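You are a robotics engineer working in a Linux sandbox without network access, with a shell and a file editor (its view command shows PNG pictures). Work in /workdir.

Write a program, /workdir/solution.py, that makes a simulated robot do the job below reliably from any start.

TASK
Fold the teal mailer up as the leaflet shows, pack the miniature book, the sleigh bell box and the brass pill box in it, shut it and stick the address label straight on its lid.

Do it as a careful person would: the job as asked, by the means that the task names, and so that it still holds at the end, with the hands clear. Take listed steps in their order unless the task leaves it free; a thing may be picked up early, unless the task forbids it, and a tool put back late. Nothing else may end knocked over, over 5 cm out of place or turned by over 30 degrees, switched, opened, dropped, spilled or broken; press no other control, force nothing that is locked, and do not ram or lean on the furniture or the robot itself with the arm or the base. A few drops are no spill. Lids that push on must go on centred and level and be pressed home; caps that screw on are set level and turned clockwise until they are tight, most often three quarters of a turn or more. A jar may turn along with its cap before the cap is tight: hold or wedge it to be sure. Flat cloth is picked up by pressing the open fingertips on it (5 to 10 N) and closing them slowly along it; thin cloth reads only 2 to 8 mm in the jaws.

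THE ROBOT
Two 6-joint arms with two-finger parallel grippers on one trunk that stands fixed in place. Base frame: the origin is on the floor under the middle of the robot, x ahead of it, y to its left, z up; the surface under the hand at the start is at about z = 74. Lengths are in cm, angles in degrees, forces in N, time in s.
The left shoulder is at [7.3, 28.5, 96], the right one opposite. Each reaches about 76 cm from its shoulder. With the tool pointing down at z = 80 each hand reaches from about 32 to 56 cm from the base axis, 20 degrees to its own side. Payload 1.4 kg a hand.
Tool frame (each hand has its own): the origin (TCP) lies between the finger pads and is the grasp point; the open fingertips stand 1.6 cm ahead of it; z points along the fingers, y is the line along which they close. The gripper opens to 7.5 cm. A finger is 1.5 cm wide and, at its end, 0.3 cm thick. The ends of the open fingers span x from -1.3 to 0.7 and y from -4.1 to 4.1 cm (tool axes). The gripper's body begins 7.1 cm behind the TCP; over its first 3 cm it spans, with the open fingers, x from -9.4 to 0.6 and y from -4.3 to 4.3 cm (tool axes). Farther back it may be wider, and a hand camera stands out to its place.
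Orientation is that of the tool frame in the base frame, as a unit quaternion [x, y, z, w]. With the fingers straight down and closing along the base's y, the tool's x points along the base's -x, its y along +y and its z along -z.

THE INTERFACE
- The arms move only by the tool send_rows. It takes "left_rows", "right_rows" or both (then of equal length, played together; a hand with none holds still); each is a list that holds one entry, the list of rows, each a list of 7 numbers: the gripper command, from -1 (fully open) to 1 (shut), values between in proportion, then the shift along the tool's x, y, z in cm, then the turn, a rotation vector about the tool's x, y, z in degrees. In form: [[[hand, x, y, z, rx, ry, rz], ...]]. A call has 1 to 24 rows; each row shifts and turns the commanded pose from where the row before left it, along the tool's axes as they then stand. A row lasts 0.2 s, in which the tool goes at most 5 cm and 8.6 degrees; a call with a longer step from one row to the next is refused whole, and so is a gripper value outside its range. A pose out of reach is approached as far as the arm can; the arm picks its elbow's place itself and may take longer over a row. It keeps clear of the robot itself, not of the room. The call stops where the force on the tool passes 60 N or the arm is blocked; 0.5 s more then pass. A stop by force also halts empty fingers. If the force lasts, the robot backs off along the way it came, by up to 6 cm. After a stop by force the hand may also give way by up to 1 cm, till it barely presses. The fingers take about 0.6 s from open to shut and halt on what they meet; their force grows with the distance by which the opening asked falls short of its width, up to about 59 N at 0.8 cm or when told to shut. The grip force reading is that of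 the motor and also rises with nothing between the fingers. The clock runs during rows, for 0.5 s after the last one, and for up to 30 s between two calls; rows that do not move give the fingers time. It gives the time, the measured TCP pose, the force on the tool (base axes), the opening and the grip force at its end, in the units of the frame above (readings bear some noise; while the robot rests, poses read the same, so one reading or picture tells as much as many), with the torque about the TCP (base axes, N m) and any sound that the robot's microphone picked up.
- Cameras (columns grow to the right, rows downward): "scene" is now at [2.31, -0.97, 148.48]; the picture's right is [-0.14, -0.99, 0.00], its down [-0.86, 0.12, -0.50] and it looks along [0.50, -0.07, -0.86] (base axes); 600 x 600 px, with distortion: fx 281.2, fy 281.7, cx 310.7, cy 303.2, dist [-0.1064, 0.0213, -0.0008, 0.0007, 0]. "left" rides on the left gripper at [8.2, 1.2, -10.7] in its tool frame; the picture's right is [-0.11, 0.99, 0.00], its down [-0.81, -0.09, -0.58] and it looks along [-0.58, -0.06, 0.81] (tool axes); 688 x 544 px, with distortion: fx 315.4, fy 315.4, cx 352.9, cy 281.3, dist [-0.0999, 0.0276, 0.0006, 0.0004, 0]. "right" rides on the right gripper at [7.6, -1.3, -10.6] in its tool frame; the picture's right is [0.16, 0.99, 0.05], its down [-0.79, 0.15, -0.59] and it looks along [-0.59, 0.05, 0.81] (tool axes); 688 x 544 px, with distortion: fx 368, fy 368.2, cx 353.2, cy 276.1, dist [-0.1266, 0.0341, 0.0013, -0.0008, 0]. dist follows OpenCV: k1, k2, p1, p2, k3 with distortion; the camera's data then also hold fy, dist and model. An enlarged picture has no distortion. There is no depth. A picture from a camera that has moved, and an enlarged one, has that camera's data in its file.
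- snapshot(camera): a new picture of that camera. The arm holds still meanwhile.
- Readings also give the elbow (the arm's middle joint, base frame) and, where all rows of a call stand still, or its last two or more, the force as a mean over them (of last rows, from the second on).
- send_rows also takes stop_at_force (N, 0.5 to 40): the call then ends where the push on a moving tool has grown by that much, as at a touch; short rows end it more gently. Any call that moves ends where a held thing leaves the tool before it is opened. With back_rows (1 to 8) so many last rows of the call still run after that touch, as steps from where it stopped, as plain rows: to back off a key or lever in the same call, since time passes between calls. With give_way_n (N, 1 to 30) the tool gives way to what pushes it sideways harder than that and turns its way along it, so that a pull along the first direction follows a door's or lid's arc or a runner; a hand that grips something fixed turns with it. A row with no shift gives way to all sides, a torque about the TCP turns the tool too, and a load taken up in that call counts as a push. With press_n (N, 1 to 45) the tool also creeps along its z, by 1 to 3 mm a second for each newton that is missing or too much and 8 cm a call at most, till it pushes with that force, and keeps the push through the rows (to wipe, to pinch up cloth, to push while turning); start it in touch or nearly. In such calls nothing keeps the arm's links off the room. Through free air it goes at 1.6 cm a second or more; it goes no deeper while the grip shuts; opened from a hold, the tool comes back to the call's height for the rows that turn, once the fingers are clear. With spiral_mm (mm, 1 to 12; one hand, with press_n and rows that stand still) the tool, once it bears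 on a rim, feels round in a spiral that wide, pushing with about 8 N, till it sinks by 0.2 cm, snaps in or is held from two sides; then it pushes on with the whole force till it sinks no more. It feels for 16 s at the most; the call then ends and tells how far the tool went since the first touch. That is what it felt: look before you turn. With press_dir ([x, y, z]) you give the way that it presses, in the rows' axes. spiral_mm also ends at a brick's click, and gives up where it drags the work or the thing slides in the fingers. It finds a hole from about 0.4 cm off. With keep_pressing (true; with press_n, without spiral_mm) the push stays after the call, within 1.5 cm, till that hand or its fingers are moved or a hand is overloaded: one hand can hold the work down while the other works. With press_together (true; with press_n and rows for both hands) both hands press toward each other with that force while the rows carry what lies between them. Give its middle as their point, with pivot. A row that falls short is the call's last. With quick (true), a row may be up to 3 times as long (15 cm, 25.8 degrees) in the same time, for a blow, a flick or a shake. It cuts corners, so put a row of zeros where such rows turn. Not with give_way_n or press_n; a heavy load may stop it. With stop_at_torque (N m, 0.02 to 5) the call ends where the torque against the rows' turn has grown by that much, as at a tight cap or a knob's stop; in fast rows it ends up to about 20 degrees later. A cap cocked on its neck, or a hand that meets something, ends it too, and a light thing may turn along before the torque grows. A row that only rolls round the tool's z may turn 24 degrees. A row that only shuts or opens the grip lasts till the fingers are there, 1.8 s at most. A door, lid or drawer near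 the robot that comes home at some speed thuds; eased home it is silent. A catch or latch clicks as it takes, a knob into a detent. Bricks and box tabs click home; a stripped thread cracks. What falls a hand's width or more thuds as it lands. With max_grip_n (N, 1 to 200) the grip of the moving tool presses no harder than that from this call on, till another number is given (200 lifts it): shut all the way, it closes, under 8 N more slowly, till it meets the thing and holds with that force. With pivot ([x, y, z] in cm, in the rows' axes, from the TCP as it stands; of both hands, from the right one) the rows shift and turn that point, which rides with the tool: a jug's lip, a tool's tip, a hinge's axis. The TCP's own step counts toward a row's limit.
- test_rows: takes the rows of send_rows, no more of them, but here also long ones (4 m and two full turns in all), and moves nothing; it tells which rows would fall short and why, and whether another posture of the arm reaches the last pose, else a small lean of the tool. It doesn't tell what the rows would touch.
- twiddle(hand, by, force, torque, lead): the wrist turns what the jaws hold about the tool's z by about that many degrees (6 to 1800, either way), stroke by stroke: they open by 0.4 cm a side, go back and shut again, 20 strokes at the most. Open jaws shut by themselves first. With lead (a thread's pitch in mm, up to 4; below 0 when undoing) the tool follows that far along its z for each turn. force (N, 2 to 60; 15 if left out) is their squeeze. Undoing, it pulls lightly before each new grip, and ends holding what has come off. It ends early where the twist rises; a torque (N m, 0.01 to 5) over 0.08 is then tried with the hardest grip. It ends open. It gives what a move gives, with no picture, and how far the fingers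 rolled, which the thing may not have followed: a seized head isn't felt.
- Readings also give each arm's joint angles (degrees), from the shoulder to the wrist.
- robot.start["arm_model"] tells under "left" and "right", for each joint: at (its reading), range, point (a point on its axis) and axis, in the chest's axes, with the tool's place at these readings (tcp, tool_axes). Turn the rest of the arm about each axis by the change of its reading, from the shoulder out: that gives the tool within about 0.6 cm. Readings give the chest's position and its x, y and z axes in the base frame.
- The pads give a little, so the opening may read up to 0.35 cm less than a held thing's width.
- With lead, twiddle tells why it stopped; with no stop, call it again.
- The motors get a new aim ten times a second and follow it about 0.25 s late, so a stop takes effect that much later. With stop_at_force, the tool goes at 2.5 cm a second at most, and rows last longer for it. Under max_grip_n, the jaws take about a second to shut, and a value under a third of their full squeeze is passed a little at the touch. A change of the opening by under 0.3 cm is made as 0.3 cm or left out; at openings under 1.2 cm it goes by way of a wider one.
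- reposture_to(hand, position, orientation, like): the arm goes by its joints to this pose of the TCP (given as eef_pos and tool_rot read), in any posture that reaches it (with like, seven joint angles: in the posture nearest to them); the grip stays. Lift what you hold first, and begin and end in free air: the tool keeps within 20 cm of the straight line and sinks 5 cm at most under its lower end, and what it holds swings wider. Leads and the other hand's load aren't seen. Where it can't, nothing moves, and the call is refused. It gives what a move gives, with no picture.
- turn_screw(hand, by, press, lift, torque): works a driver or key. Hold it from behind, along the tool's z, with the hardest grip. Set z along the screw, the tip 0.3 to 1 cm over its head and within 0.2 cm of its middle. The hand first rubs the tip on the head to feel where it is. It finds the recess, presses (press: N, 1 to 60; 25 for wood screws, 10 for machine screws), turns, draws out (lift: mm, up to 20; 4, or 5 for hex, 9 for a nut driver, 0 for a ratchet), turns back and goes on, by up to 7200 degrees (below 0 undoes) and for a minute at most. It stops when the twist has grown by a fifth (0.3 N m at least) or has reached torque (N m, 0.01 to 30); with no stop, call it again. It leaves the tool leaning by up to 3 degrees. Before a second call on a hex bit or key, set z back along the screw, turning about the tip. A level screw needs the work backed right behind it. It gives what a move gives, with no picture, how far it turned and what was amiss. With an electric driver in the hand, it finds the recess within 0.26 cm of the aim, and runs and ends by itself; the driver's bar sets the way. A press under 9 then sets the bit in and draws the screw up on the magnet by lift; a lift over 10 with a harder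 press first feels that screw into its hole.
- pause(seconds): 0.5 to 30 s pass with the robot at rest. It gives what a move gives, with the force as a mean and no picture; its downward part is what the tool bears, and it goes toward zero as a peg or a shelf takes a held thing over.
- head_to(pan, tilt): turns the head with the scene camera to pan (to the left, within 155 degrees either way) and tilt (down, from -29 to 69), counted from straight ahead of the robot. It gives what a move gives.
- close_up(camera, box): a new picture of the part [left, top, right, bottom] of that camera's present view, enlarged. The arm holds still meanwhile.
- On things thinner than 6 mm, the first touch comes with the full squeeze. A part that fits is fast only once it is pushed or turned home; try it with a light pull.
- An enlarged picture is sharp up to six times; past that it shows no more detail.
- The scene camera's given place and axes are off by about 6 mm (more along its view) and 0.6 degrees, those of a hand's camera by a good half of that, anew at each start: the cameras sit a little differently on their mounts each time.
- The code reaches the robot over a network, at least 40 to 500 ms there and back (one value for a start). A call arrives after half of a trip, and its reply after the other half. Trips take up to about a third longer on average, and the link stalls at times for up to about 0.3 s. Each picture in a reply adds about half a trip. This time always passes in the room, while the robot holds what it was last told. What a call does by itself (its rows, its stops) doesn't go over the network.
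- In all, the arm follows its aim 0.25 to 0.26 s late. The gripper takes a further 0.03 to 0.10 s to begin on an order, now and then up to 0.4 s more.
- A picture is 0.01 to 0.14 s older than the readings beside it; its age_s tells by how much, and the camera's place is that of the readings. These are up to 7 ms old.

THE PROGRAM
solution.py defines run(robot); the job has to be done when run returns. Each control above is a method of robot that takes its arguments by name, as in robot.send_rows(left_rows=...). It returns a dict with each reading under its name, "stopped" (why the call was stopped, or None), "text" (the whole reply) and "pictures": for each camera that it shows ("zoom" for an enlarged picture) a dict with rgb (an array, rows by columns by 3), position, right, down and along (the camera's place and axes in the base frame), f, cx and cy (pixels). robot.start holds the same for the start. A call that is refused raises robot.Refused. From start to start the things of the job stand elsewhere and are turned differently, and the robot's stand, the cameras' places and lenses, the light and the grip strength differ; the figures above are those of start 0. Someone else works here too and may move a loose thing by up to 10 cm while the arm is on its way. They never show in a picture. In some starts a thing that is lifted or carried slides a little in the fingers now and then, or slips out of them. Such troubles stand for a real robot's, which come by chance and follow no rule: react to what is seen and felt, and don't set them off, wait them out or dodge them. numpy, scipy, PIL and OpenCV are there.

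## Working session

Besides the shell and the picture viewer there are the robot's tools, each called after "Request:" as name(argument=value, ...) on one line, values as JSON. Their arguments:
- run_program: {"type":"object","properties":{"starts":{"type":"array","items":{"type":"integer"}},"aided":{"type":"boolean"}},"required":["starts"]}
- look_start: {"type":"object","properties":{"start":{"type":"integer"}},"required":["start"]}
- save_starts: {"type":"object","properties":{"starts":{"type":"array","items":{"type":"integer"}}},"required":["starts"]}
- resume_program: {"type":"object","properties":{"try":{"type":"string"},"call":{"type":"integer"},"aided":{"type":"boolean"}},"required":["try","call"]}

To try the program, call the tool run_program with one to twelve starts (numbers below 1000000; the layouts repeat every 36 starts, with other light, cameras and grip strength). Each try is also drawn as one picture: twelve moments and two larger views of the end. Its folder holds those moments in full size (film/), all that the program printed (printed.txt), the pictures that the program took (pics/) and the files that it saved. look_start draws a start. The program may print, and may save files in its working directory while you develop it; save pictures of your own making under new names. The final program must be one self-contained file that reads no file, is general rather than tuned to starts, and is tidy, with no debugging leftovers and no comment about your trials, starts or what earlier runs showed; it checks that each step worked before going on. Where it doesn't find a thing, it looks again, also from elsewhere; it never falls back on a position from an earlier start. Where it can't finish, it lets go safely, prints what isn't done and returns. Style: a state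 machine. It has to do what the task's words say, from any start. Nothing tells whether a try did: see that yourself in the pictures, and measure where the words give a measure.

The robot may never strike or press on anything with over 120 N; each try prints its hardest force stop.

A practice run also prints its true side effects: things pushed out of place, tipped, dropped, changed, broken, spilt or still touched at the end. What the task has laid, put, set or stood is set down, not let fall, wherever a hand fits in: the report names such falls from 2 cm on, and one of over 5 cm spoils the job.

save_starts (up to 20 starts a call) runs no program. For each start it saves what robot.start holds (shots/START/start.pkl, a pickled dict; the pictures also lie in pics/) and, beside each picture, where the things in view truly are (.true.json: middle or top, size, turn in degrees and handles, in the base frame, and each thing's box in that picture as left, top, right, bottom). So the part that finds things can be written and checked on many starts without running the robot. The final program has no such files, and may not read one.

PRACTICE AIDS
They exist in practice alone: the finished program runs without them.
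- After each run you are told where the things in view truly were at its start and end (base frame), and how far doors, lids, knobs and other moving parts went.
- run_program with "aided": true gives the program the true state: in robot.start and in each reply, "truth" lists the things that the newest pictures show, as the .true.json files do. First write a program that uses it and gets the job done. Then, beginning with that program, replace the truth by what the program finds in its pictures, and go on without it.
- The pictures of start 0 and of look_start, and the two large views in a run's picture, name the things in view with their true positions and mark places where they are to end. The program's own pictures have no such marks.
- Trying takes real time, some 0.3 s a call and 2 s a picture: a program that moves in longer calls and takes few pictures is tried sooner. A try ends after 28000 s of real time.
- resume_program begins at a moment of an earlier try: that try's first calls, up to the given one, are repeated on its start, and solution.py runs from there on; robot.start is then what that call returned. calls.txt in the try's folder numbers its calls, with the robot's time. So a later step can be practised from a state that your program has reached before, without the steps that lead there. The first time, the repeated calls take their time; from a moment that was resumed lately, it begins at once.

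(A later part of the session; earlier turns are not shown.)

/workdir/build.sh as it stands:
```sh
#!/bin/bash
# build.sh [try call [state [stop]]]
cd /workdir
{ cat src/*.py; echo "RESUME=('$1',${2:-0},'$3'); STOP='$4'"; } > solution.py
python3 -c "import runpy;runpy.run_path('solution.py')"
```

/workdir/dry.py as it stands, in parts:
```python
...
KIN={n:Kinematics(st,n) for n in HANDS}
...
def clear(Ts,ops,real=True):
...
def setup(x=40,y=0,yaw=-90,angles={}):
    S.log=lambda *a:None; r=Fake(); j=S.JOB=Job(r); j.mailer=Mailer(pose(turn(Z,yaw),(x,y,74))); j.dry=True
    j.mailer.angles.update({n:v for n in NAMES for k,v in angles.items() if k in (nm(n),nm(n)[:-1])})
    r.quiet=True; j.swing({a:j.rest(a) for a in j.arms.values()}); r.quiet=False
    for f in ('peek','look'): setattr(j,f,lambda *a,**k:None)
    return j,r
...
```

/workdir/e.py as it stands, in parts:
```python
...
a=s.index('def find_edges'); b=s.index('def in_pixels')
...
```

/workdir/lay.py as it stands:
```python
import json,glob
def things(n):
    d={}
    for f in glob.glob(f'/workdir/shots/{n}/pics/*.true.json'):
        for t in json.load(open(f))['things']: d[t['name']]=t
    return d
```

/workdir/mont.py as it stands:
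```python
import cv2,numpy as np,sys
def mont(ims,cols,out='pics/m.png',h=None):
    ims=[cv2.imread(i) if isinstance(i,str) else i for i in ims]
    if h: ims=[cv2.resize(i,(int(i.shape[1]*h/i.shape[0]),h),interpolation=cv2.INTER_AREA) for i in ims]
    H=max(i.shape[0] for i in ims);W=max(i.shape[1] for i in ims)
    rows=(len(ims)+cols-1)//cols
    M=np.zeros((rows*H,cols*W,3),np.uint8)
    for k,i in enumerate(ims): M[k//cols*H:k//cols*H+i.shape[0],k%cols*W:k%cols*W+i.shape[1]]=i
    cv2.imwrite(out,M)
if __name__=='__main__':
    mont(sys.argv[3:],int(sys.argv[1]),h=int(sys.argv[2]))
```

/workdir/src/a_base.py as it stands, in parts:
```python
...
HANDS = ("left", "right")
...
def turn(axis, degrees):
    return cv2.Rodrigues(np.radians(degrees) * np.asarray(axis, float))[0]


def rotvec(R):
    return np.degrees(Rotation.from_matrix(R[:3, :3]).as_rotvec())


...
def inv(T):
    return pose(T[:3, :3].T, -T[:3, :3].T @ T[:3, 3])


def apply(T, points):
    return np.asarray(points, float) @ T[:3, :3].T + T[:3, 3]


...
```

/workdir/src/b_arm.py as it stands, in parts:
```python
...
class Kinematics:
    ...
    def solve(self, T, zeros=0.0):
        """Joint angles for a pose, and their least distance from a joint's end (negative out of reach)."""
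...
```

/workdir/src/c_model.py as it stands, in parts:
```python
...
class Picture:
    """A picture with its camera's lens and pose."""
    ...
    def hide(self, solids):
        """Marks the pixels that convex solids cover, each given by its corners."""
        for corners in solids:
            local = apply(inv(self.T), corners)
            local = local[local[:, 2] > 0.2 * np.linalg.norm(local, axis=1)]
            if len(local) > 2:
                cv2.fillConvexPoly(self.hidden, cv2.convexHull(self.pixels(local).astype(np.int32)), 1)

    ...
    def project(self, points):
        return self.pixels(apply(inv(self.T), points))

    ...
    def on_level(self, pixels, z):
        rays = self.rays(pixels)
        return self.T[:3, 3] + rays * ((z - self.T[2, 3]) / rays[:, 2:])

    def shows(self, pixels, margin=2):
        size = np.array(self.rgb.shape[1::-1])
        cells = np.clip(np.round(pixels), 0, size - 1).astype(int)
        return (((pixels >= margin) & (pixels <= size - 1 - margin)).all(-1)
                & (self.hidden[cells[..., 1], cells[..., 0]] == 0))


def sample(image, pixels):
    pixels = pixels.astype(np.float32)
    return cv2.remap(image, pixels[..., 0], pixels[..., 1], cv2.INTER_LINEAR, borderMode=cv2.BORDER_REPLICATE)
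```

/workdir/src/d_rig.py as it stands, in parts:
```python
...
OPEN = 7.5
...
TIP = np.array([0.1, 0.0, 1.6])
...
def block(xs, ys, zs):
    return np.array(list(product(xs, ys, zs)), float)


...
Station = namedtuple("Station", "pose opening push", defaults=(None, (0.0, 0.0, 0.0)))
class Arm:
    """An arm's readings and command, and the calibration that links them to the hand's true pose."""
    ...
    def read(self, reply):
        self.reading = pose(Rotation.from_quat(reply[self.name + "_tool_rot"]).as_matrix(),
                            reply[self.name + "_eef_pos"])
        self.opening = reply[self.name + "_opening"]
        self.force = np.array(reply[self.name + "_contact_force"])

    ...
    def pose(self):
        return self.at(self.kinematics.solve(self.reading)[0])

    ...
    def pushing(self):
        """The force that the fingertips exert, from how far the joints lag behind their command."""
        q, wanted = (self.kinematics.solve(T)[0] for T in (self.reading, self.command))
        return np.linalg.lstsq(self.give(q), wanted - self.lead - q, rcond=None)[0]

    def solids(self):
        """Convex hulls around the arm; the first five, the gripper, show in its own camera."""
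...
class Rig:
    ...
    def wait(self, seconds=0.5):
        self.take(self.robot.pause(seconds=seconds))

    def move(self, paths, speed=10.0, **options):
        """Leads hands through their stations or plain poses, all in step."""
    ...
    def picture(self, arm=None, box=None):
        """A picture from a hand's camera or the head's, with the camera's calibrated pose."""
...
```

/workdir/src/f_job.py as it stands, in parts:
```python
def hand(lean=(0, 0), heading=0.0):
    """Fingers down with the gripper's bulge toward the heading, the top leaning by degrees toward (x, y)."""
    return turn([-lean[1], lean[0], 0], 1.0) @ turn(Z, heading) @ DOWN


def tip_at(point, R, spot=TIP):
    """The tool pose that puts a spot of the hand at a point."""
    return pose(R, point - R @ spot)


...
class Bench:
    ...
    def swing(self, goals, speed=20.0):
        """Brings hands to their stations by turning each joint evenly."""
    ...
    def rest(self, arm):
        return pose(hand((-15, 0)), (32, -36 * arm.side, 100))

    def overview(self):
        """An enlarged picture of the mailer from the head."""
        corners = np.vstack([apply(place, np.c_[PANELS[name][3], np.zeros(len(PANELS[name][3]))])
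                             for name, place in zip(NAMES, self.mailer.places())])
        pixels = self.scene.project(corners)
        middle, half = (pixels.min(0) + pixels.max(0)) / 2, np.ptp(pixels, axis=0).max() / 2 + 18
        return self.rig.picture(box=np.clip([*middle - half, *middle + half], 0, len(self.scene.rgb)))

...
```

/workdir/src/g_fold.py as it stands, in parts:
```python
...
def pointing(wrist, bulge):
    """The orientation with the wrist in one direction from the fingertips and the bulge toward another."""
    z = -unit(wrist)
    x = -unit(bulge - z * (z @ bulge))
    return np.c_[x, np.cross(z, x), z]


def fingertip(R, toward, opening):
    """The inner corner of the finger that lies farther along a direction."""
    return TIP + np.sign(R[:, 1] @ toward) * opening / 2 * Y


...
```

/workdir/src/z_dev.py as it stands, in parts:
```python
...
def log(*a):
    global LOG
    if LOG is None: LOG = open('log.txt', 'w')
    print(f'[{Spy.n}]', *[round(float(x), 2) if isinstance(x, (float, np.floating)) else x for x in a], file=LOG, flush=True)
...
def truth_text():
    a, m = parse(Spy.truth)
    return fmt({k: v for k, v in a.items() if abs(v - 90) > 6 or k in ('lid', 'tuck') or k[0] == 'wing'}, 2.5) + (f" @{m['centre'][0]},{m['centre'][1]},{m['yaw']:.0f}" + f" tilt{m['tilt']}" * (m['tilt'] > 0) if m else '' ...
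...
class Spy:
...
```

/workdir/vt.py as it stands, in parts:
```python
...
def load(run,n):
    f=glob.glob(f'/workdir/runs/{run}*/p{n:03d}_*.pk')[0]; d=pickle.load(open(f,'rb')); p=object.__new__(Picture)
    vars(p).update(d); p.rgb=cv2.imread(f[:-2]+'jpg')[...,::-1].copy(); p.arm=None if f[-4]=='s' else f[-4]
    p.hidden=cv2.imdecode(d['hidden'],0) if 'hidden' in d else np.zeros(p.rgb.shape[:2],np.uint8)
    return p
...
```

```bash
cd /workdir && cat > t.py <<'E'
from dry import *
from lay import things
j,r=setup()
print(KIN['left'].range.tolist())
def ok(T,h):
    q,sp=KIN[h].solve(T)
    if sp<7:
        d=np.minimum(q-KIN[h].range[:,0],KIN[h].range[:,1]-q); return str(d.argmin()+1) if d.min()<7 else 'r'
    cl=clear({'left':j.rest(j.rig.left),'right':j.rest(j.rig.right),h:T},{'left':3,'right':3},False)
    return '#' if cl['chest'][0]>2 else '.'
def R(al,be,fl): return turn(X,-be)@turn(Z,al)@pointing(-Y,fl*X)
def table(L,ups,h):
    out=''
    for be in (0,20,45,70):
        for fl in (1,-1):
            out+=' '+''.join(max(ok(L@tip_at(np.array(p),R(al,be,fl)),h) for p in ups) for al in range(-90*(h=='left'),91,15))
        out+=' |'
    return out
for h in HANDS:
  for n in (2,7,25,16,17,13,31):
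    l=things(n)['address label']
    print('%2d %3.0f %3.0f %4.0f'%(n,*l['centre'][:2],l['yaw']),table(pose(turn(Z,l['yaw']),l['centre']),[(0,-4.5,-1),(0,-3,0),(0,1,5)],h))
  for x,y,yaw in ((40,0,-90),(40,12,-90),(45,12,-90)):
    print('B  %3.0f %3.0f %4.0f'%(x,y,yaw),table(pose(turn(Z,yaw),(x,y,80.6)),[(0,-6,0),(0,-3,0),(0,-1,6)],h))
E
python3 t.py
```

```text
[[-148.0, 173.0], [-88.0, 118.0], [2.0, 175.0], [-88.0, 88.0], [-88.0, 88.0], [-118.0, 118.0]]
 2  25  31  -85  44..522454444 444.5222...44 | 46666233...44 44...33366664 | 66666333...44 4....33366666 | 6666633....44 4.....3366666 |
 7  26  36  -50  4.52554544444 44555225..444 | 4666333...444 4..3436666644 | 6666333...#44 4...336666666 | 666333.####44 4...333666666 |
25  25  42  -66  444.455555444 4444455524.44 | 466666243..44 44...34266664 | 666663333...4 44...33336666 | 66666.3..###4 44.#...336666 |
16  30  25  -68  .522245444444 4544225544444 | 462243...4444 4544226666444 | 664333....444 4.34436666664 | 66333.####444 4..3336666666 |
17  30  40  -85  4444452444544 4444454424544 | 4466664443..4 444...3444664 | 466666333...4 444...3333666 | 666666######4 444####..#666 |
13  26  48  -94  4444444424444 4444444444244 | 4446666644444 4444#...44244 | 4666666644444 4444#...34344 | 66666666633.4 4444##...3344 |
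31  23  50  -87  4444444522444 4444444542244 | 4446666624444 4444#..344244 | 4666666634444 4444#...34334 | 66666666633.4 4444##..33344 |
B   40   0  -90  4444444544444 4444444444444 | 44444...44444 4444446664444 | 44.######4444 6666666666444 | 4#######44444 6666666666644 |
B   40  12  -90  5444444444444 4444444444444 | 544444...4444 4444444666444 | 6#33######444 4###336666644 | 6########4444 4#####6666664 |
B   45  12  -90  4444444444444 4444444444444 | 444444.###444 4#44444666444 | 6#########444 4#####6666644 | 6########4444 4#####6666664 |
 2  25  31  -85  5..444. 5r...44 | 6666... rr....4 | 6666666 rr..... | 6666666 rrr.... |
 7  26  36  -50  ....#rr ......# | .....rr ......# | 66...66 rr...## | 6666666 rrrrrrr |
25  25  42  -66  r....rr rrr.... | 66...rr rrr.... | 6666666 rrrr... | 6666666 rrrrrrr |
16  30  25  -68  444444# ..44444 | 6....## .....44 | 6666666 .....#4 | 6666666 rr.#### |
17  30  40  -85  rr....r rrrr... | 666...r rrrr... | 6666666 rrrr... | 6666666 rrrrr#. |
13  26  48  -94  4rrrrrr 4rrrrrr | 6666rrr 4rrrrrr | 6666666 rrrrrrr | 6666666 4rrrrrr |
31  23  50  -87  5rrrrrr 5rrrrrr | 6666rrr rrrrrrr | 6666666 rrrrrrr | 6666666 rrrrrrr |
B   40   0  -90  4444444 4444444 | 6444444 ..44444 | 6666666 ####.44 | 6666666 ######4 |
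B   40  12  -90  4444444 .444444 | 66.4444 ....444 | 6666666 #####44 | 6666666 4#####4 |
B   45  12  -90  444444# .444444 | 66##444 ....444 | 6666666 ######4 | 6666666 r#####4 |
```

```bash
cd /workdir && cat >> src/e_vision.py <<'E'


def plan_view(picture, image, frame, half, step):
    """An image resampled on a square of a frame's plane, rows along its x; NaN where the picture shows none."""
    marks = np.arange(-round(half / step), round(half / step) + 1) * step
    grid = apply(frame, np.dstack([*np.meshgrid(marks, marks, indexing="ij"), np.zeros((len(marks),) * 2)]))
    pixels = picture.project(grid)
    return grid, sample(image, pixels), picture.shows(pixels)


# The label's frame: x along its lines of text, y toward the feeder's back. Its front strip overhangs.
LABEL_X, LABEL_Y, FEEDER_X, FEEDER_FRONT, FEEDER_BACK, FEEDER_HIGH = 5.0, 4.6, 6.0, -2.2, 9.6, 7.5


def match_label(picture, frame, half, step, yaws, band):
    """The pose near a frame at which a light label best shows in the feeder's dark top, and its contrast.

    Brightness is compared in bands of a given width on both sides of the edges.
    """
    grey, best = np.log(picture.rgb.astype(np.float32).mean(2) + 25), (frame, -np.inf)
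    for yaw in yaws:
        turned = frame @ pose(turn(Z, yaw))
        grid, view, seen = plan_view(picture, grey, turned, half + 12, step)

        def mean(x, y, wide, deep, image=view):
            blurred = cv2.blur(image, (int(deep / step) | 1, int(wide / step) | 1))
            return np.roll(blurred, (-round(x / step), -round(y / step)), (0, 1))

        rim = min(band, 1.0)
        contrasts = [mean(0, LABEL_Y - band / 2, 9, band) - mean(0, LABEL_Y + band / 2, 9, band),
                     *(mean(s * (LABEL_X - rim / 2), 1.2, rim, 6) - mean(s * (LABEL_X + rim / 2), 1.2, rim, 6)
                       for s in (-1, 1))]
        if band > 1:
            contrasts += [mean(0, -2, 9, 4) - mean(0, 7, 11, 4), mean(0, 7, 22, 12) - mean(0, 7, 11, 4) + 0.2]
        score = (np.mean(contrasts, axis=0) + 2 * np.min(contrasts, axis=0)) / 3
        score[(mean(0, 2.5, 12, 14, np.float32(seen)) < 0.8)
              | (np.linalg.norm(grid - frame[:3, 3], axis=2) > half)] = -np.inf
        spot = np.unravel_index(score.argmax(), score.shape)
        if score[spot] > best[1]:
            best = pose(turned[:3, :3], grid[spot]), score[spot]
    return best
E
./build.sh; cat > t.py <<'E'
from vt import *
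from lay import things
for n in range(36):
    d=things(n); l=d.get('address label'); st=pickle.load(open(f'shots/{n}/start.pkl','rb')); p=Picture(st['pictures']['scene'])
    for h in HANDS: p.hide(Arm(st,h).solids())
    vis=p.shows(p.project(apply(pose(turn(Z,l['yaw']),l['centre']),block((-5,0,5),(-4,2,9),(0,))))).mean()
    t=time.time();T,s=match_label(p,pose(p=(40,30,81.5)),36,.4,range(-180,1,8),2.4)
    print(n,round(vis,1),(T[:2,3]-l['centre'][:2]).round(1),round(rotvec(T)[2]-l['yaw']),round(float(s),2),round(time.time()-t,1),end=' | ')
E
python3 t.py
```

```text
0 0.0 [11.3 21.1] 12 0.18 0.2 | 1 1.0 [-0.6 -0.3] -78 0.54 0.2 | 2 1.0 [-0.8 -1.1] -79 0.66 0.2 | 3 1.0 [1.  0.5] -75 0.5 0.2 | 4 1.0 [14.6  2.5] -50 0.35 0.2 | 5 0.3 [ 36.4 -25.6] 81 0.18 0.2 | 6 0.1 [ 35.9 -28.5] 7 0.29 0.2 | 7 0.8 [0.1 0.1] -90 0.71 0.2 | 8 0.0 [29.4 19.9] 68 0.38 0.2 | 9 0.1 [ 34.  -30.9] -1 0.24 0.2 | 10 1.0 [-0.3 -0.5] -96 0.66 0.2 | 11 0.0 [ -0.4 -16.3] 71 0.18 0.2 | 12 0.0 [ 6.5 32.2] 75 0.21 0.2 | 13 0.0 [ 24.6 -51.5] 74 0.19 0.2 | 14 0.0 [ -8.5 -52.7] -28 0.21 0.2 | 15 1.0 [-0.6 -1.1] -91 0.71 0.2 | 16 0.0 [35.9 18.4] 8 0.26 0.2 | 17 0.1 [ -2.2 -16. ] 33 0.26 0.2 | 18 1.0 [-1.8 -0.4] -81 0.57 0.2 | 19 1.0 [-1.2 -1. ] -59 0.34 0.2 | 20 1.0 [-0.4  0.4] -3 0.49 0.2 | 21 1.0 [-0.2 -2.1] -2 0.55 0.2 | 22 1.0 [-1.  -1.1] -4 0.52 0.2 | 23 0.0 [ 43.3 -42.3] -25 0.25 0.2 | 24 1.0 [ 0.7 -0.1] -85 0.54 0.2 | 25 0.0 [ -9.4 -23.4] -114 0.2 0.2 | 26 0.0 [31.9 19.9] 84 0.22 0.2 | 27 0.0 [28.2 20.5] 46 0.24 0.2 | 28 0.0 [-37.5 -11.2] -61 0.23 0.2 | 29 1.0 [-1.   0.5] -89 0.71 0.2 | 30 1.0 [0.2 0.5] 0 0.52 0.2 | 31 0.1 [  1.2 -16.8] 59 0.22 0.2 | 32 0.0 [-11.8 -11.6] -60 0.21 0.2 | 33 0.0 [-27.2 -11. ] 42 0.23 0.2 | 34 0.0 [ -9.2 -11.7] 43 0.24 0.2 | 35 0.0 [ -3.3 -15.5] 85 0.19 0.2 | 
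```

```bash
cd /workdir && python3 - <<'E'
s=open('src/e_vision.py').read()
s=s[:s.index('def match_label')]+'''def match_label(picture, frame, half, step, yaws):
    """The pose near a frame at which a light label on a dark feeder best matches a picture, and how well."""
    def detail(image):
        return cv2.GaussianBlur(image, (0, 0), 0.8) - cv2.GaussianBlur(image, (0, 0), 8)

    grey, best = np.log(picture.rgb.astype(np.float32).mean(2) + 40), (frame, 0.0)
    rim = round(12.8 / step)
    for yaw in yaws:
        turned = frame @ pose(turn(Z, yaw))
        grid, view, seen = plan_view(picture, grey, turned, half + rim * step, step)
        sketch = np.full((2 * rim + 1,) * 2, 0.75, np.float32)
        for shade, corners in ((0.0, FEEDER), (1.0, LABEL)):
            spots = apply(inv(turned), picture.on_level(picture.project(apply(turned, corners)), frame[2, 3]))
            cv2.fillConvexPoly(sketch, cv2.convexHull(np.int32(np.round(spots[:, 1::-1] / step) + rim)), shade)
        score = cv2.matchTemplate(detail(view) * seen, detail(sketch), cv2.TM_CCOEFF_NORMED)
        _, peak, _, (column, row) = cv2.minMaxLoc(score * seen[rim:-rim, rim:-rim])
        if peak > best[1]:
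            best = pose(turned[:3, :3], grid[row + rim, column + rim]), peak
    return best
'''
s=s.replace('''LABEL_X, LABEL_Y, FEEDER_X, FEEDER_FRONT, FEEDER_BACK, FEEDER_HIGH = 5.0, 4.6, 6.0, -2.2, 9.6, 7.5
''','''LABEL_X, LABEL_Y, FEEDER_FRONT, FEEDER_HIGH = 5.0, 4.6, -2.2, 7.5
LABEL = block((-LABEL_X, LABEL_X), (-LABEL_Y, LABEL_Y), (0,))
FEEDER = block((-6, 6), (FEEDER_FRONT, 9.6), (-FEEDER_HIGH, 0))
''')
open('src/e_vision.py','w').write(s)
E
./build.sh; cat > t.py <<'E'
from vt import *
from lay import things
for n in range(36):
    d=things(n); l=d.get('address label'); st=pickle.load(open(f'shots/{n}/start.pkl','rb')); p=Picture(st['pictures']['scene'])
    if n not in (1,2,3,4,5,6,7,9,10,15,18,19,20,21,22,23,29,30,31,32,34,35): continue
    t=time.time();T,s=match_label(p,pose(p=(40,36,81.5)),30,.4,range(-180,1,10))
    T,s2=match_label(p,T,2,.2,range(-12,13,2))
    T,s3=match_label(p,T,.6,.08,np.arange(-2,2.1,.5))
    print(n,(T[:2,3]-l['centre'][:2]).round(1),round(rotvec(T)[2]-l['yaw']),np.round([s,s2,s3],2),round(time.time()-t,1),end=' | ')
E
python3 t.py
```

```text
1 [-0.4 -0. ] 0 [0.72 0.64 0.54] 0.4 | 2 [-0.6 -0.9] -1 [0.68 0.54 0.41] 0.3 | 3 [-28.5   7.3] -54 [0.47 0.26 0.14] 0.3 | 4 [0.3 0.3] 0 [0.63 0.62 0.52] 0.3 | 5 [-0.1  0.6] 0 [0.6  0.52 0.4 ] 0.3 | 6 [ 0.5 -1.2] -90 [0.64 0.35 0.23] 0.3 | 7 [0.7 0.2] -90 [0.57 0.46 0.32] 0.3 | 9 [-0.2  1.2] -89 [0.65 0.41 0.28] 0.3 | 10 [-0.4 -0.4] 0 [0.64 0.63 0.54] 0.3 | 15 [-0.7 -0.3] 0 [0.62 0.54 0.44] 0.3 | 18 [-1.2 -0. ] 269 [0.49 0.29 0.13] 0.3 | 19 [-0.1  0.6] -1 [0.56 0.49 0.41] 0.3 | 20 [-0.7  0.3] -1 [0.67 0.65 0.57] 0.4 | 21 [ 0.1 -1.8] -1 [0.73 0.7  0.57] 0.3 | 22 [-1.1 -0.9] -1 [0.68 0.63 0.48] 0.3 | 23 [-0.2 -2.7] -85 [0.4  0.22 0.1 ] 0.3 | 29 [-1.1  1.3] -1 [0.61 0.61 0.5 ] 0.3 | 30 [-24.3   0.9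] -54 [0.51 0.22 0.11] 0.3 | 31 [-1.5 -1.9] -11 [0.5  0.36 0.11] 0.3 | 32 [0.2 1. ] 0 [0.59 0.51 0.35] 0.3 | 34 [0.1 0.8] 0 [0.58 0.41 0.35] 0.3 | 35 [1.2 0.3] -1 [0.48 0.36 0.27] 0.3 | 
```

```bash
cd /workdir && sed -i 's/range(-12,13,2))/[k+d for k in (0,90,180,270) for d in range(-9,10,3)])/; s/    t=time.time();T,s/    p.hide([block((-12,17),(-45,45),(87,98))]);t=time.time();T,s/' t.py && python3 t.py
```

```text
1 [-0.4 -0. ] 0 [0.72 0.65 0.54] 0.4 | 2 [-0.7 -1. ] 1 [0.7  0.67 0.51] 0.4 | 3 [1.3 0.7] 0 [0.45 0.43 0.36] 0.4 | 4 [0.3 0.4] 0 [0.63 0.61 0.51] 0.4 | 5 [-0.1  0.6] 0 [0.6  0.52 0.4 ] 0.4 | 6 [ 0. -1.] 0 [0.64 0.57 0.41] 0.4 | 7 [0.2 0.3] -1 [0.59 0.61 0.5 ] 0.4 | 9 [-0.6  1.6] 0 [0.66 0.59 0.4 ] 0.4 | 10 [-0.4 -0.4] 0 [0.64 0.62 0.54] 0.4 | 15 [-0.7 -0.3] 0 [0.62 0.54 0.44] 0.4 | 18 [-1.7  0.5] 0 [0.49 0.42 0.32] 0.4 | 19 [-0.1  0.6] -1 [0.56 0.49 0.41] 0.4 | 20 [-0.7  0.3] -1 [0.68 0.65 0.58] 0.4 | 21 [ 0.1 -1.7] -1 [0.73 0.7  0.57] 0.4 | 22 [-1.1 -0.9] -1 [0.69 0.63 0.48] 0.4 | 23 [  1.9 -17.8] 88 [0.47 0.27 0.09] 0.4 | 29 [-1.1  1.3] -1 [0.61 0.61 0.5 ] 0.4 | 30 [-0.   0.6] 0 [0.52 0.52 0.47] 0.4 | 31 [0.1 0.3] -29 [0.41 0.24 0.08] 0.4 | 32 [0.2 1. ] 0 [0.6  0.51 0.35] 0.4 | 34 [0.1 0.8] 0 [0.59 0.41 0.35] 0.4 | 35 [1.2 0.5] -4 [0.48 0.33 0.2 ] 0.4 | 
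```

```bash
cd /workdir && cat > src/j_label.py <<'E'


class Labelling(Closing):
    def find_label(self):
        picture = self.rig.picture()
        T, _ = match_label(picture, pose(p=(42, 28, self.mailer.T[2, 3] + FEEDER_HIGH)), 36, 0.4, range(-180, 1, 10))
        T, match = match_label(picture, T, 2, 0.2, [k + d for k in range(0, 360, 90) for d in range(-9, 10, 3)])
        log('label', T[:3, 3], rotvec(T)[2], match)
        return T

    def peel_label(self):
        arm = self.rig.left
        label = self.find_label()
        self.swing({arm: (label @ tip_at((-2, 1, 6), hand((-12, 0), 0)), OPEN)})
        self.rig.wait()
        picture = self.rig.picture(arm)
        label, _ = match_label(picture, label, 3, 0.2, range(-6, 7, 2))
        label, match = match_label(picture, label, 0.5, 0.07, np.arange(-1.5, 1.6, 0.5))
        log('label', label[:3, 3], rotvec(label)[2], match)
        self.label = label
        self.swing({self.rig.right: (pose(hand((-10, -55), 0), label[:3, 3] + [2, -19, 4]), OPEN)})
        return "peel2"

    def peel2(self):
        arm, label, right = self.rig.left, self.label, self.rig.right

        def at(y, z, bend, opening):
            R = turn(X, -bend) @ pointing(-Y, X)
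            return Station(label @ tip_at((0, y, z), R, fingertip(R, turn(X, -bend) @ -Z, opening)), opening)

        self.swing({arm: at(-6, 3, 70, OPEN)})
        self.rig.move({arm: [at(-5.4, -1.2, 70, OPEN)]}, 5)
        self.peek('before', arm, right)
        self.rig.move({arm: [at(-4.2, -1.2, 70, OPEN), at(-3.6, -0.6, 72, OPEN)]}, 2)
        self.peek('curl', arm, right)
        self.rig.move({arm: [at(-2.9, 0, 80, OPEN), at(-2.6, 0.6, 85, OPEN)]}, 2)
        self.peek('curl', arm, right)
        self.rig.move({arm: [at(-2.6, 0.6, 85, 0.0)] * 5}, 2)
        self.peek('pinched', arm, right)
        for share in (0.3, 0.6, 1):
            self.rig.move({arm: [at(-2.6 + 3.5 * share, 0.6 + 7 * share, 85 - 25 * share, 0.0)]}, 2)
            self.peek('peeled', arm, right)
        self.rig.move({arm: [at(0, 12, 55, 0.0)]}, 4)
        self.peek('free', arm, right)
        return "next"
E
cat > src/y_try.py <<'E'


class Job(Labelling):
    def peek(self, tag, *arms):
        if not hasattr(self, 'label'): self.overview()
        for arm in arms: self.rig.picture(arm)
        self.feel(f'{tag} {truth_text()}', *arms[:1])
        if hasattr(self, 'label'): log([(t['centre'], t['size'], t['yaw'], t['tilt']) for t in Spy.truth or [] if 'label' in t['name']][:2])

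    def feel(self, tag, *arms):
        log(tag, *[x for a in arms for x in ('|', apply(inv(self.mailer.T) @ a.pose(), TIP).round(2), (self.mailer.T[:3, :3].T @ a.pushing()).round(1), a.opening, np.degrees((inv(self.mailer.T) @ a.pose())[:2, 2]).round(1))])
E
./build.sh 043_start15 462 peel_label next; cat > t.py <<'E'
from dry import *
j,r=setup(40,-7,-90,dict(front=90,back=90,FE=90,BE=90,O=90,T=90,I=90,W=90,lid=90,tuck=90))
j.label=pose(turn(Z,-89),(44.6,35.9,81.5))
j.swing({j.rig.left: (j.label @ tip_at((-2, 1, 6), hand((-12, 0), 0)), OPEN)})
j.swing({j.rig.right: (pose(hand((-10, -55), 0), j.label[:3, 3] + [2, -19, 4]), OPEN)})
print(j.rig.right.aim.round(2))
j.peel2()
E
python3 t.py
```

```text
[[-0.99 -0.08  0.15 46.6 ]
 [ 0.08  0.57  0.81 16.9 ]
 [-0.15  0.81 -0.56 85.5 ]
 [ 0.    0.    0.    1.  ]]
```

Request:
resume_program(try="043_start15", call=462, aided=true)

```text
start 15: the program ran to its end; ended at 976 s after 32 calls; force stops 0; side effects: none; picture: runs/044_start15/film.png
truly, at the start (base frame, cm): teal mailer middle [42.3, 0.6, 74.4], turned -102.0 degrees; miniature book middle [30.2, -32.8, 75.7], turned 15.0 degrees; teal mailer inside top [42.7, 0.6, 74.5], turned -102.0 degrees; sleigh bell box middle [31.5, -45.4, 75.8], turned -6.0 degrees; brass pill box middle [34.5, -39.5, 75.7], turned -63.0 degrees; address label middle [44.6, 35.9, 81.7], turned -89.0 degrees; order tray middle [32.0, -39.6, 74.9], turned -169.0 degrees; teal mailer right inner wall middle [38.1, -18.8, 74.4], turned to 0.0 degrees (shut 90.0, open 0.0); label feeder middle [48.3, 35.9, 78.0], turned -89.0 degrees; teal mailer right wall top middle [38.8, -15.5, 74.4], turned to 0.0 degrees (shut 90.0, open 0.0); teal mailer right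 front ear middle [31.0, -9.3, 74.4], turned to -0.0 degrees (shut 90.0, open 0.0); teal mailer right outer wall middle [39.6, -12.1, 74.4], turned to -0.0 degrees (shut 90.0, open 0.0); teal mailer left inner wall middle [46.5, 20.1, 74.4], turned to 0.0 degrees (shut 90.0, open 0.0); teal mailer right back ear middle [48.5, -13.1, 74.4], turned to 0.0 degrees (shut 90.0, open 0.0); teal mailer left front ear middle [36.2, 14.4, 74.4], turned to -0.0 degrees (shut 90.0, open 0.0); mailing carton left flap middle [62.1, 33.3, 83.6], turned to 7.0 degrees (shut -90.0, open 60.0)
truly, at the end (base frame, cm): sleigh bell box middle [31.5, -45.4, 75.8], turned -6.0 degrees; brass pill box middle [34.5, -39.5, 75.7], turned -63.0 degrees; address label middle [42.2, 35.1, 81.8], turned -87.0 degrees; teal mailer left wall top middle [40.6, 2.3, 80.7], turned to 93.4 degrees (shut 90.0, open 0.0); label feeder middle [45.9, 35.3, 78.0], turned -87.0 degrees; teal mailer left outer wall middle [40.6, 2.6, 77.6], turned to 89.6 degrees (shut 90.0, open 0.0); mailing carton front flap middle [63.2, 21.2, 83.5], turned to 33.5 degrees (shut -90.0, open 60.0); teal mailer left inner wall middle [40.6, 1.9, 77.6], turned to 85.9 degrees (shut 90.0, open 0.0); mailing carton left flap middle [63.9, 32.8, 83.6], turned to 7.0 degrees (shut -90.0, open 60.0); teal mailer lid middle [40.7, -7.2, 80.5], turned to 91.2 degrees (shut 90.0, open 0.0); mailing carton middle [69.3, 26.1, 77.4], turned -51.0 degrees; teal mailer front wall middle [34.7, -7.2, 77.5], turned to 89.4 degrees (shut 90.0, open 0.0); mailing carton right flap middle [74.7, 19.5, 83.6], turned to 5.0 degrees (shut -90.0, open 60.0); mailing carton back flap middle [74.3, 30.2, 84.0], turned to 4.0 degrees (shut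 -90.0, open 60.0); teal mailer right wall top middle [40.6, -16.8, 80.7], turned to 93.7 degrees (shut 90.0, open 0.0); teal mailer right inner wall middle [40.6, -16.4, 77.6], turned to 85.6 degrees (shut 90.0, open 0.0)
truly, parts that move: teal mailer right inner wall turns from 90 (shut) to 0 (open) degrees: 0 at the start, 0 to 85.6 on the way, 85.6 at the end; teal mailer right wall top turns from 90 (shut) to 0 (open) degrees: 0 at the start, 0 to 93.7 on the way, 93.7 at the end; teal mailer right front ear turns from 90 (shut) to 0 (open) degrees: -0 at the start, -0 to -0 on the way, -0 at the end; teal mailer right outer wall turns from 90 (shut) to 0 (open) degrees: -0 at the start, -0 to 89.6 on the way, 89.6 at the end; teal mailer left inner wall turns from 90 (shut) to 0 (open) degrees: 0 at the start, 0 to 85.9 on the way, 85.9 at the end; teal mailer right back ear turns from 90 (shut) to 0 (open) degrees: 0 at the start, 0 to 0 on the way, 0 at the end; teal mailer left front ear turns from 90 (shut) to 0 (open) degrees: -0 at the start, -0 to -0 on the way, -0 at the end; mailing carton left flap turns from -90 (shut) to 60 (open) degrees: 7 at the start, 7 to 7 on the way, 7 at the end
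```

```bash
cd /workdir && ./lg 30 200; ls runs/044_start15/*.jpg | tr '\n' ' '
```

```text
11:07:54
runs/044_start15
[462] STATE peel_label cpu 0.44
[463] label [43.8  35.8  82.15] -90.0 0.64
[466] label [43.73 36.13 82.15] -89.0 0.49
[468] STATE peel2 cpu 1.02
[472] before lid=91 Wl=95 @40.6,-7.2,-90 | [-42.94   2.39   7.63] [ 0.  0. -0.] 7.48 [-0.2 19.7]
[472] [([44.6, 35.9, 81.7], [10.0, 9.2, 0.0], -89.0, 0), ([48.3, 35.9, 78.0], [12.0, 11.8, 7.5], -89.0, 0)]
[475] curl lid=91 | [-42.91   3.5    7.77] [ 0.1  0.9 -0.2] 7.5 [-0.4 16.5]
[475] [([44.6, 35.9, 81.9], [10.0, 9.2, 0.0], -89.0, 0), ([48.3, 35.9, 78.0], [12.0, 11.8, 7.5], -89.0, 0)]
[478] curl lid=91 | [-42.93   4.96   8.59] [-0.3  0.7 -1.3] 7.48 [-0.1  4.7]
[478] [([44.6, 35.9, 83.1], [10.0, 9.2, 0.0], -89.0, 0), ([48.3, 35.9, 78.0], [12.0, 11.8, 7.5], -89.0, 0)]
[481] pinched lid=91 | [-42.86   2.5    8.62] [-0.2 -0.6 -1.6] 0.02 [-0.2  7.1]
[481] [([44.6, 35.9, 83.3], [10.0, 9.2, 0.0], -89.0, 0), ([48.3, 35.9, 78.0], [12.0, 11.8, 7.5], -89.0, 0)]
[484] peeled lid=91 | [-42.74   2.41   9.  ] [ 1.1 -2.1  6.6] 0.02 [ 0.3 11. ]
[484] [([44.6, 35.9, 83.3], [10.0, 9.2, 0.0], -89.0, 0), ([48.3, 35.9, 78.0], [12.0, 11.8, 7.5], -89.0, 0)]
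[487] peeled lid=91 | [-42.7    2.16   9.52] [ 2.2 -3.7 12.9] 0.02 [ 0.5 14.8]
[487] [([44.4, 35.8, 83.5], [10.0, 9.2, 0.0], -90.0, 2), ([48.0, 35.9, 78.2], [12.0, 11.8, 7.5], -90.0, 2)]
[490] peeled lid=91 | [-42.31   1.64  10.93] [ 0.7 -1.8 12.7] 0.02 [ 1.6 19.8]
[490] [([44.1, 35.5, 84.1], [10.0, 9.2, 0.0], -88.0, 7), ([47.4, 35.6, 78.7], [12.0, 11.8, 7.5], -88.0, 7)]
[491] TEXT ['stopped in row 6 (left hand): the held thing left the tool; the commanded pose is now the measured one']
[493] free lid=91 | [-42.73   3.99  19.33] [-0.2  0.5 -0.5] 0.0 [ 0.5 32.6]
[493] [([42.2, 35.1, 81.8], [10.0, 9.2, 0.0], -87.0, 0), ([45.9, 35.3, 78.0], [12.0, 11.8, 7.5], -87.0, 0)]
[494] END next
runs/044_start15/p463_s.jpg runs/044_start15/p466_l.jpg runs/044_start15/p471_l.jpg runs/044_start15/p472_r.jpg runs/044_start15/p474_l.jpg runs/044_start15/p475_r.jpg runs/044_start15/p477_l.jpg runs/044_start15/p478_r.jpg runs/044_start15/p480_l.jpg runs/044_start15/p481_r.jpg runs/044_start15/p483_l.jpg runs/044_start15/p484_r.jpg runs/044_start15/p486_l.jpg runs/044_start15/p487_r.jpg runs/044_start15/p489_l.jpg runs/044_start15/p490_r.jpg runs/044_start15/p492_l.jpg runs/044_start15/p493_r.jpg 
```

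```bash
cd /workdir && python3 mont.py 3 380 runs/044_start15/p{466_l,472_r,475_r,478_r,481_r,487_r,490_r,493_r,477_l}.jpg
```

```text
(no output)
```

View /workdir/pics/m.png

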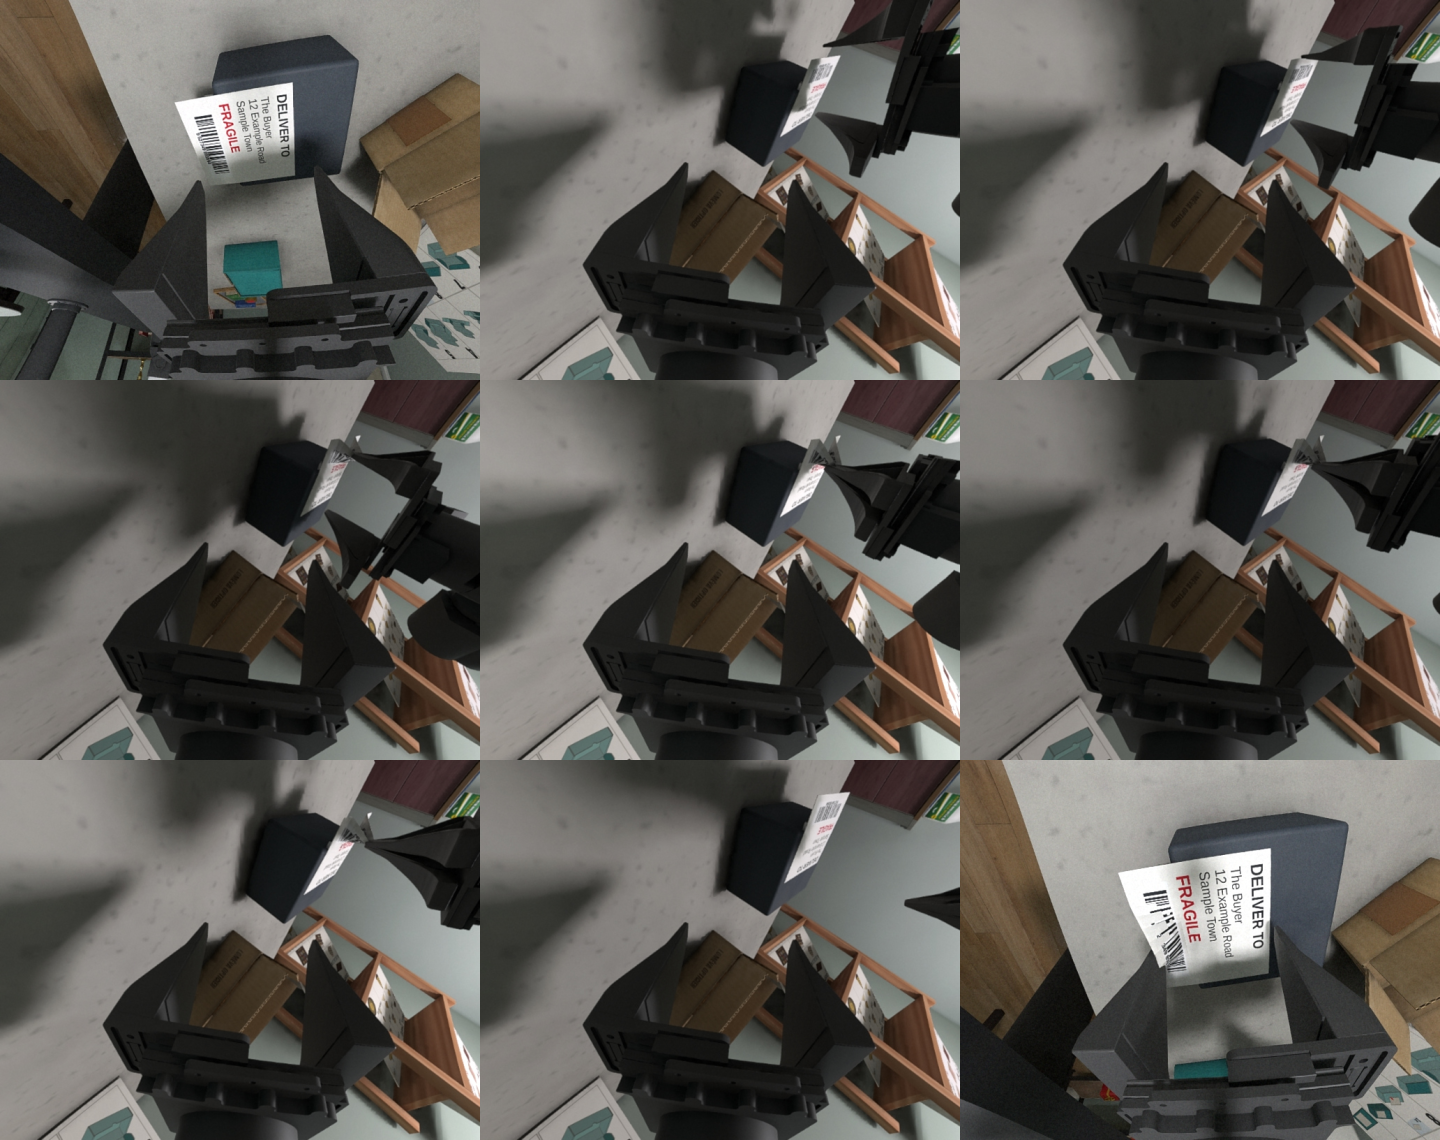

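```bash
cd /workdir && python3 - <<'E'
import cv2
from mont import mont
d='runs/044_start15/'
ims=[cv2.resize(cv2.imread(d+f'p{n}_l.jpg')[70:370,190:530],None,fx=1.4,fy=1.4,interpolation=cv2.INTER_CUBIC) for n in (474,477,480,486)]
ims+=[cv2.rotate(cv2.resize(cv2.imread(d+f'p{n}_r.jpg')[55:175,415:520],None,fx=4,fy=4,interpolation=cv2.INTER_CUBIC),cv2.ROTATE_90_COUNTERCLOCKWISE) for n in (478,487)]
mont(ims,3)
E
```

```text
(no output)
```

View /workdir/pics/m.png

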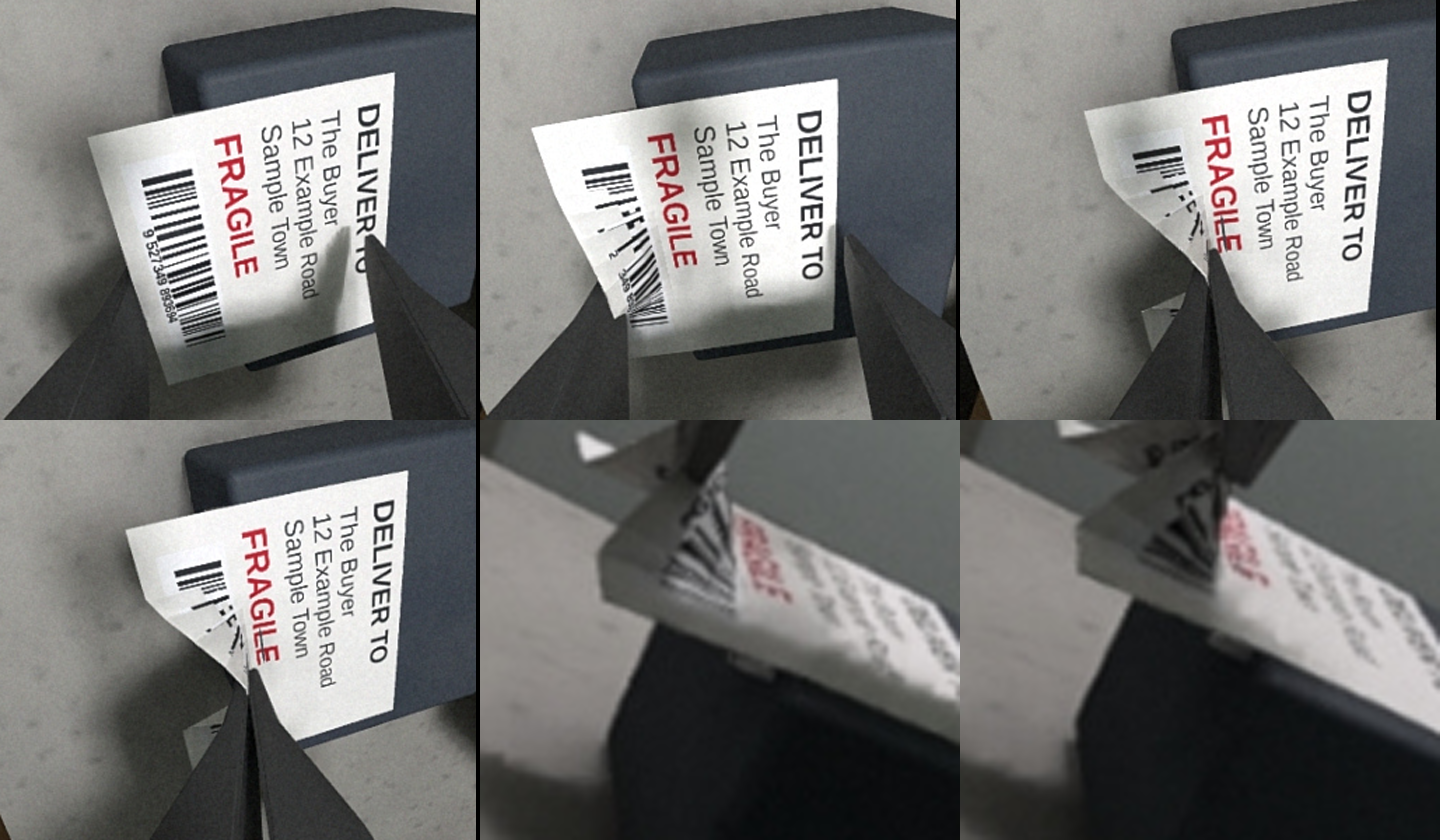

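```bash
cd /workdir && python3 - <<'E'
s=open('src/j_label.py').read()
s=s[:s.index('        self.swing({arm: at(-6, 3, 70')]+'''        self.swing({right: (pose(hand((-5, -62), 0), label[:3, 3] + [1, -14, 0]), OPEN)})
        self.swing({arm: at(-7, 3, 35, 3.0)})
        self.rig.move({arm: [at(-6, -1.6, 35, 3.0), at(-2.8, -1.6, 35, 3.0)]}, 5)
        self.peek('before', arm, right)
        self.rig.picture(right, [300, 0, 600, 240])
        self.rig.move({arm: [at(-2.8, -0.4, 35, 2.0)] + [at(-2.8, -0.3, 35, 0.0)] * 5}, 2)
        self.peek('pinched', arm, right)
        for pull in (3, 6, 9):
            self.rig.move({arm: [at(-2.8 - 0.2 * pull, -0.2, 35, 0.0)._replace(push=-pull * label[:3, 1])]}, 2)
            self.peek('pulled', arm, right)
        self.rig.move({arm: [at(-3, 3, 35, 0.0)]}, 3)
        self.peek('free', arm, right)
        return "next"
'''
open('src/j_label.py','w').write(s)
E
./build.sh 044_start15 468 peel2 next; python3 t.py
```

```text
[[-0.99 -0.08  0.15 46.6 ]
 [ 0.08  0.57  0.81 16.9 ]
 [-0.15  0.81 -0.56 85.5 ]
 [ 0.    0.    0.    1.  ]]
peel2:1393 joint=4.4(cmd l[  3  -7 171 -39   2  91])
peel2:1394 joint=3.9(cmd l[  3   9 171 -54   2  91])Traceback (most recent call last):
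  File "/workdir/t.py", line 7, in <module>
    j.peel2()
    ~~~~~~~^^
  File "solution.py", line 1396, in peel2
    self.rig.picture(right, [300, 0, 600, 240])
    ~~~~~~~~~~~~~~~~^^^^^^^^^^^^^^^^^^^^^^^^^^^
  File "solution.py", line 1454, in _picture
    p = _pic(self, arm, box); tag = f'p{Spy.n:03d}_{arm.name[0] if arm else "s"}'
  File "solution.py", line 416, in picture
    picture = Picture(self.robot.close_up(camera=name, box=[int(v) for v in box])["pictures"]["zoom"])
                      ^^^^^^^^^^^^^^^^^^^
AttributeError: 'Fake' object has no attribute 'close_up'
```

Request:
resume_program(try="044_start15", call=468, aided=true)

```text
start 15: the program ran to its end; ended at 970 s after 22 calls; force stops 0; side effects: order label is still touched; picture: runs/045_start15/film.png
truly, at the start (base frame, cm): teal mailer middle [42.3, 0.6, 74.4], turned -102.0 degrees; miniature book middle [30.2, -32.8, 75.7], turned 15.0 degrees; teal mailer inside top [42.7, 0.6, 74.5], turned -102.0 degrees; sleigh bell box middle [31.5, -45.4, 75.8], turned -6.0 degrees; brass pill box middle [34.5, -39.5, 75.7], turned -63.0 degrees; address label middle [44.6, 35.9, 81.7], turned -89.0 degrees; order tray middle [32.0, -39.6, 74.9], turned -169.0 degrees; teal mailer right inner wall middle [38.1, -18.8, 74.4], turned to 0.0 degrees (shut 90.0, open 0.0); label feeder middle [48.3, 35.9, 78.0], turned -89.0 degrees; teal mailer right wall top middle [38.8, -15.5, 74.4], turned to 0.0 degrees (shut 90.0, open 0.0); teal mailer right front ear middle [31.0, -9.3, 74.4], turned to -0.0 degrees (shut 90.0, open 0.0); teal mailer right outer wall middle [39.6, -12.1, 74.4], turned to -0.0 degrees (shut 90.0, open 0.0); teal mailer left inner wall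 middle [46.5, 20.1, 74.4], turned to 0.0 degrees (shut 90.0, open 0.0); teal mailer right back ear middle [48.5, -13.1, 74.4], turned to 0.0 degrees (shut 90.0, open 0.0); teal mailer left front ear middle [36.2, 14.4, 74.4], turned to -0.0 degrees (shut 90.0, open 0.0); mailing carton left flap middle [62.1, 33.3, 83.6], turned to 7.0 degrees (shut -90.0, open 60.0)
truly, at the end (base frame, cm): miniature book middle [30.2, -32.8, 75.7], turned 15.0 degrees; sleigh bell box middle [31.5, -45.4, 75.8], turned -6.0 degrees; brass pill box middle [34.5, -39.5, 75.7], turned -63.0 degrees; address label middle [42.2, 35.8, 82.8], turned -90.0 degrees; label feeder middle [45.9, 35.7, 78.0], turned -90.0 degrees; mailing carton front flap middle [63.2, 21.2, 83.5], turned to 33.5 degrees (shut -90.0, open 60.0); teal mailer left wall top middle [40.6, 2.3, 80.7], turned to 93.4 degrees (shut 90.0, open 0.0); teal mailer left inner wall middle [40.6, 1.9, 77.6], turned to 85.9 degrees (shut 90.0, open 0.0); mailing carton left flap middle [63.9, 32.8, 83.6], turned to 7.0 degrees (shut -90.0, open 60.0); mailing carton middle [69.3, 26.1, 77.4], turned -51.0 degrees; teal mailer lid middle [40.7, -7.2, 80.5], turned to 91.2 degrees (shut 90.0, open 0.0); mailing carton right flap middle [74.7, 19.5, 83.6], turned to 5.0 degrees (shut -90.0, open 60.0); mailing carton back flap middle [74.3, 30.2, 84.0], turned to 4.0 degrees (shut -90.0, open 60.0); teal mailer front wall middle [34.7, -7.2, 77.5], turned to 89.4 degrees (shut 90.0, open 0.0)
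truly, parts that move: teal mailer right inner wall turns from 90 (shut) to 0 (open) degrees: 0 at the start, 0 to 85.6 on the way, 85.6 at the end; teal mailer right wall top turns from 90 (shut) to 0 (open) degrees: 0 at the start, 0 to 93.7 on the way, 93.7 at the end; teal mailer right front ear turns from 90 (shut) to 0 (open) degrees: -0 at the start, -0 to -0 on the way, -0 at the end; teal mailer right outer wall turns from 90 (shut) to 0 (open) degrees: -0 at the start, -0 to 89.6 on the way, 89.6 at the end; teal mailer left inner wall turns from 90 (shut) to 0 (open) degrees: 0 at the start, 0 to 85.9 on the way, 85.9 at the end; teal mailer right back ear turns from 90 (shut) to 0 (open) degrees: 0 at the start, 0 to 0 on the way, 0 at the end; teal mailer left front ear turns from 90 (shut) to 0 (open) degrees: -0 at the start, -0 to -0 on the way, -0 at the end; mailing carton left flap turns from -90 (shut) to 60 (open) degrees: 7 at the start, 7 to 7 on the way, 7 at the end
```

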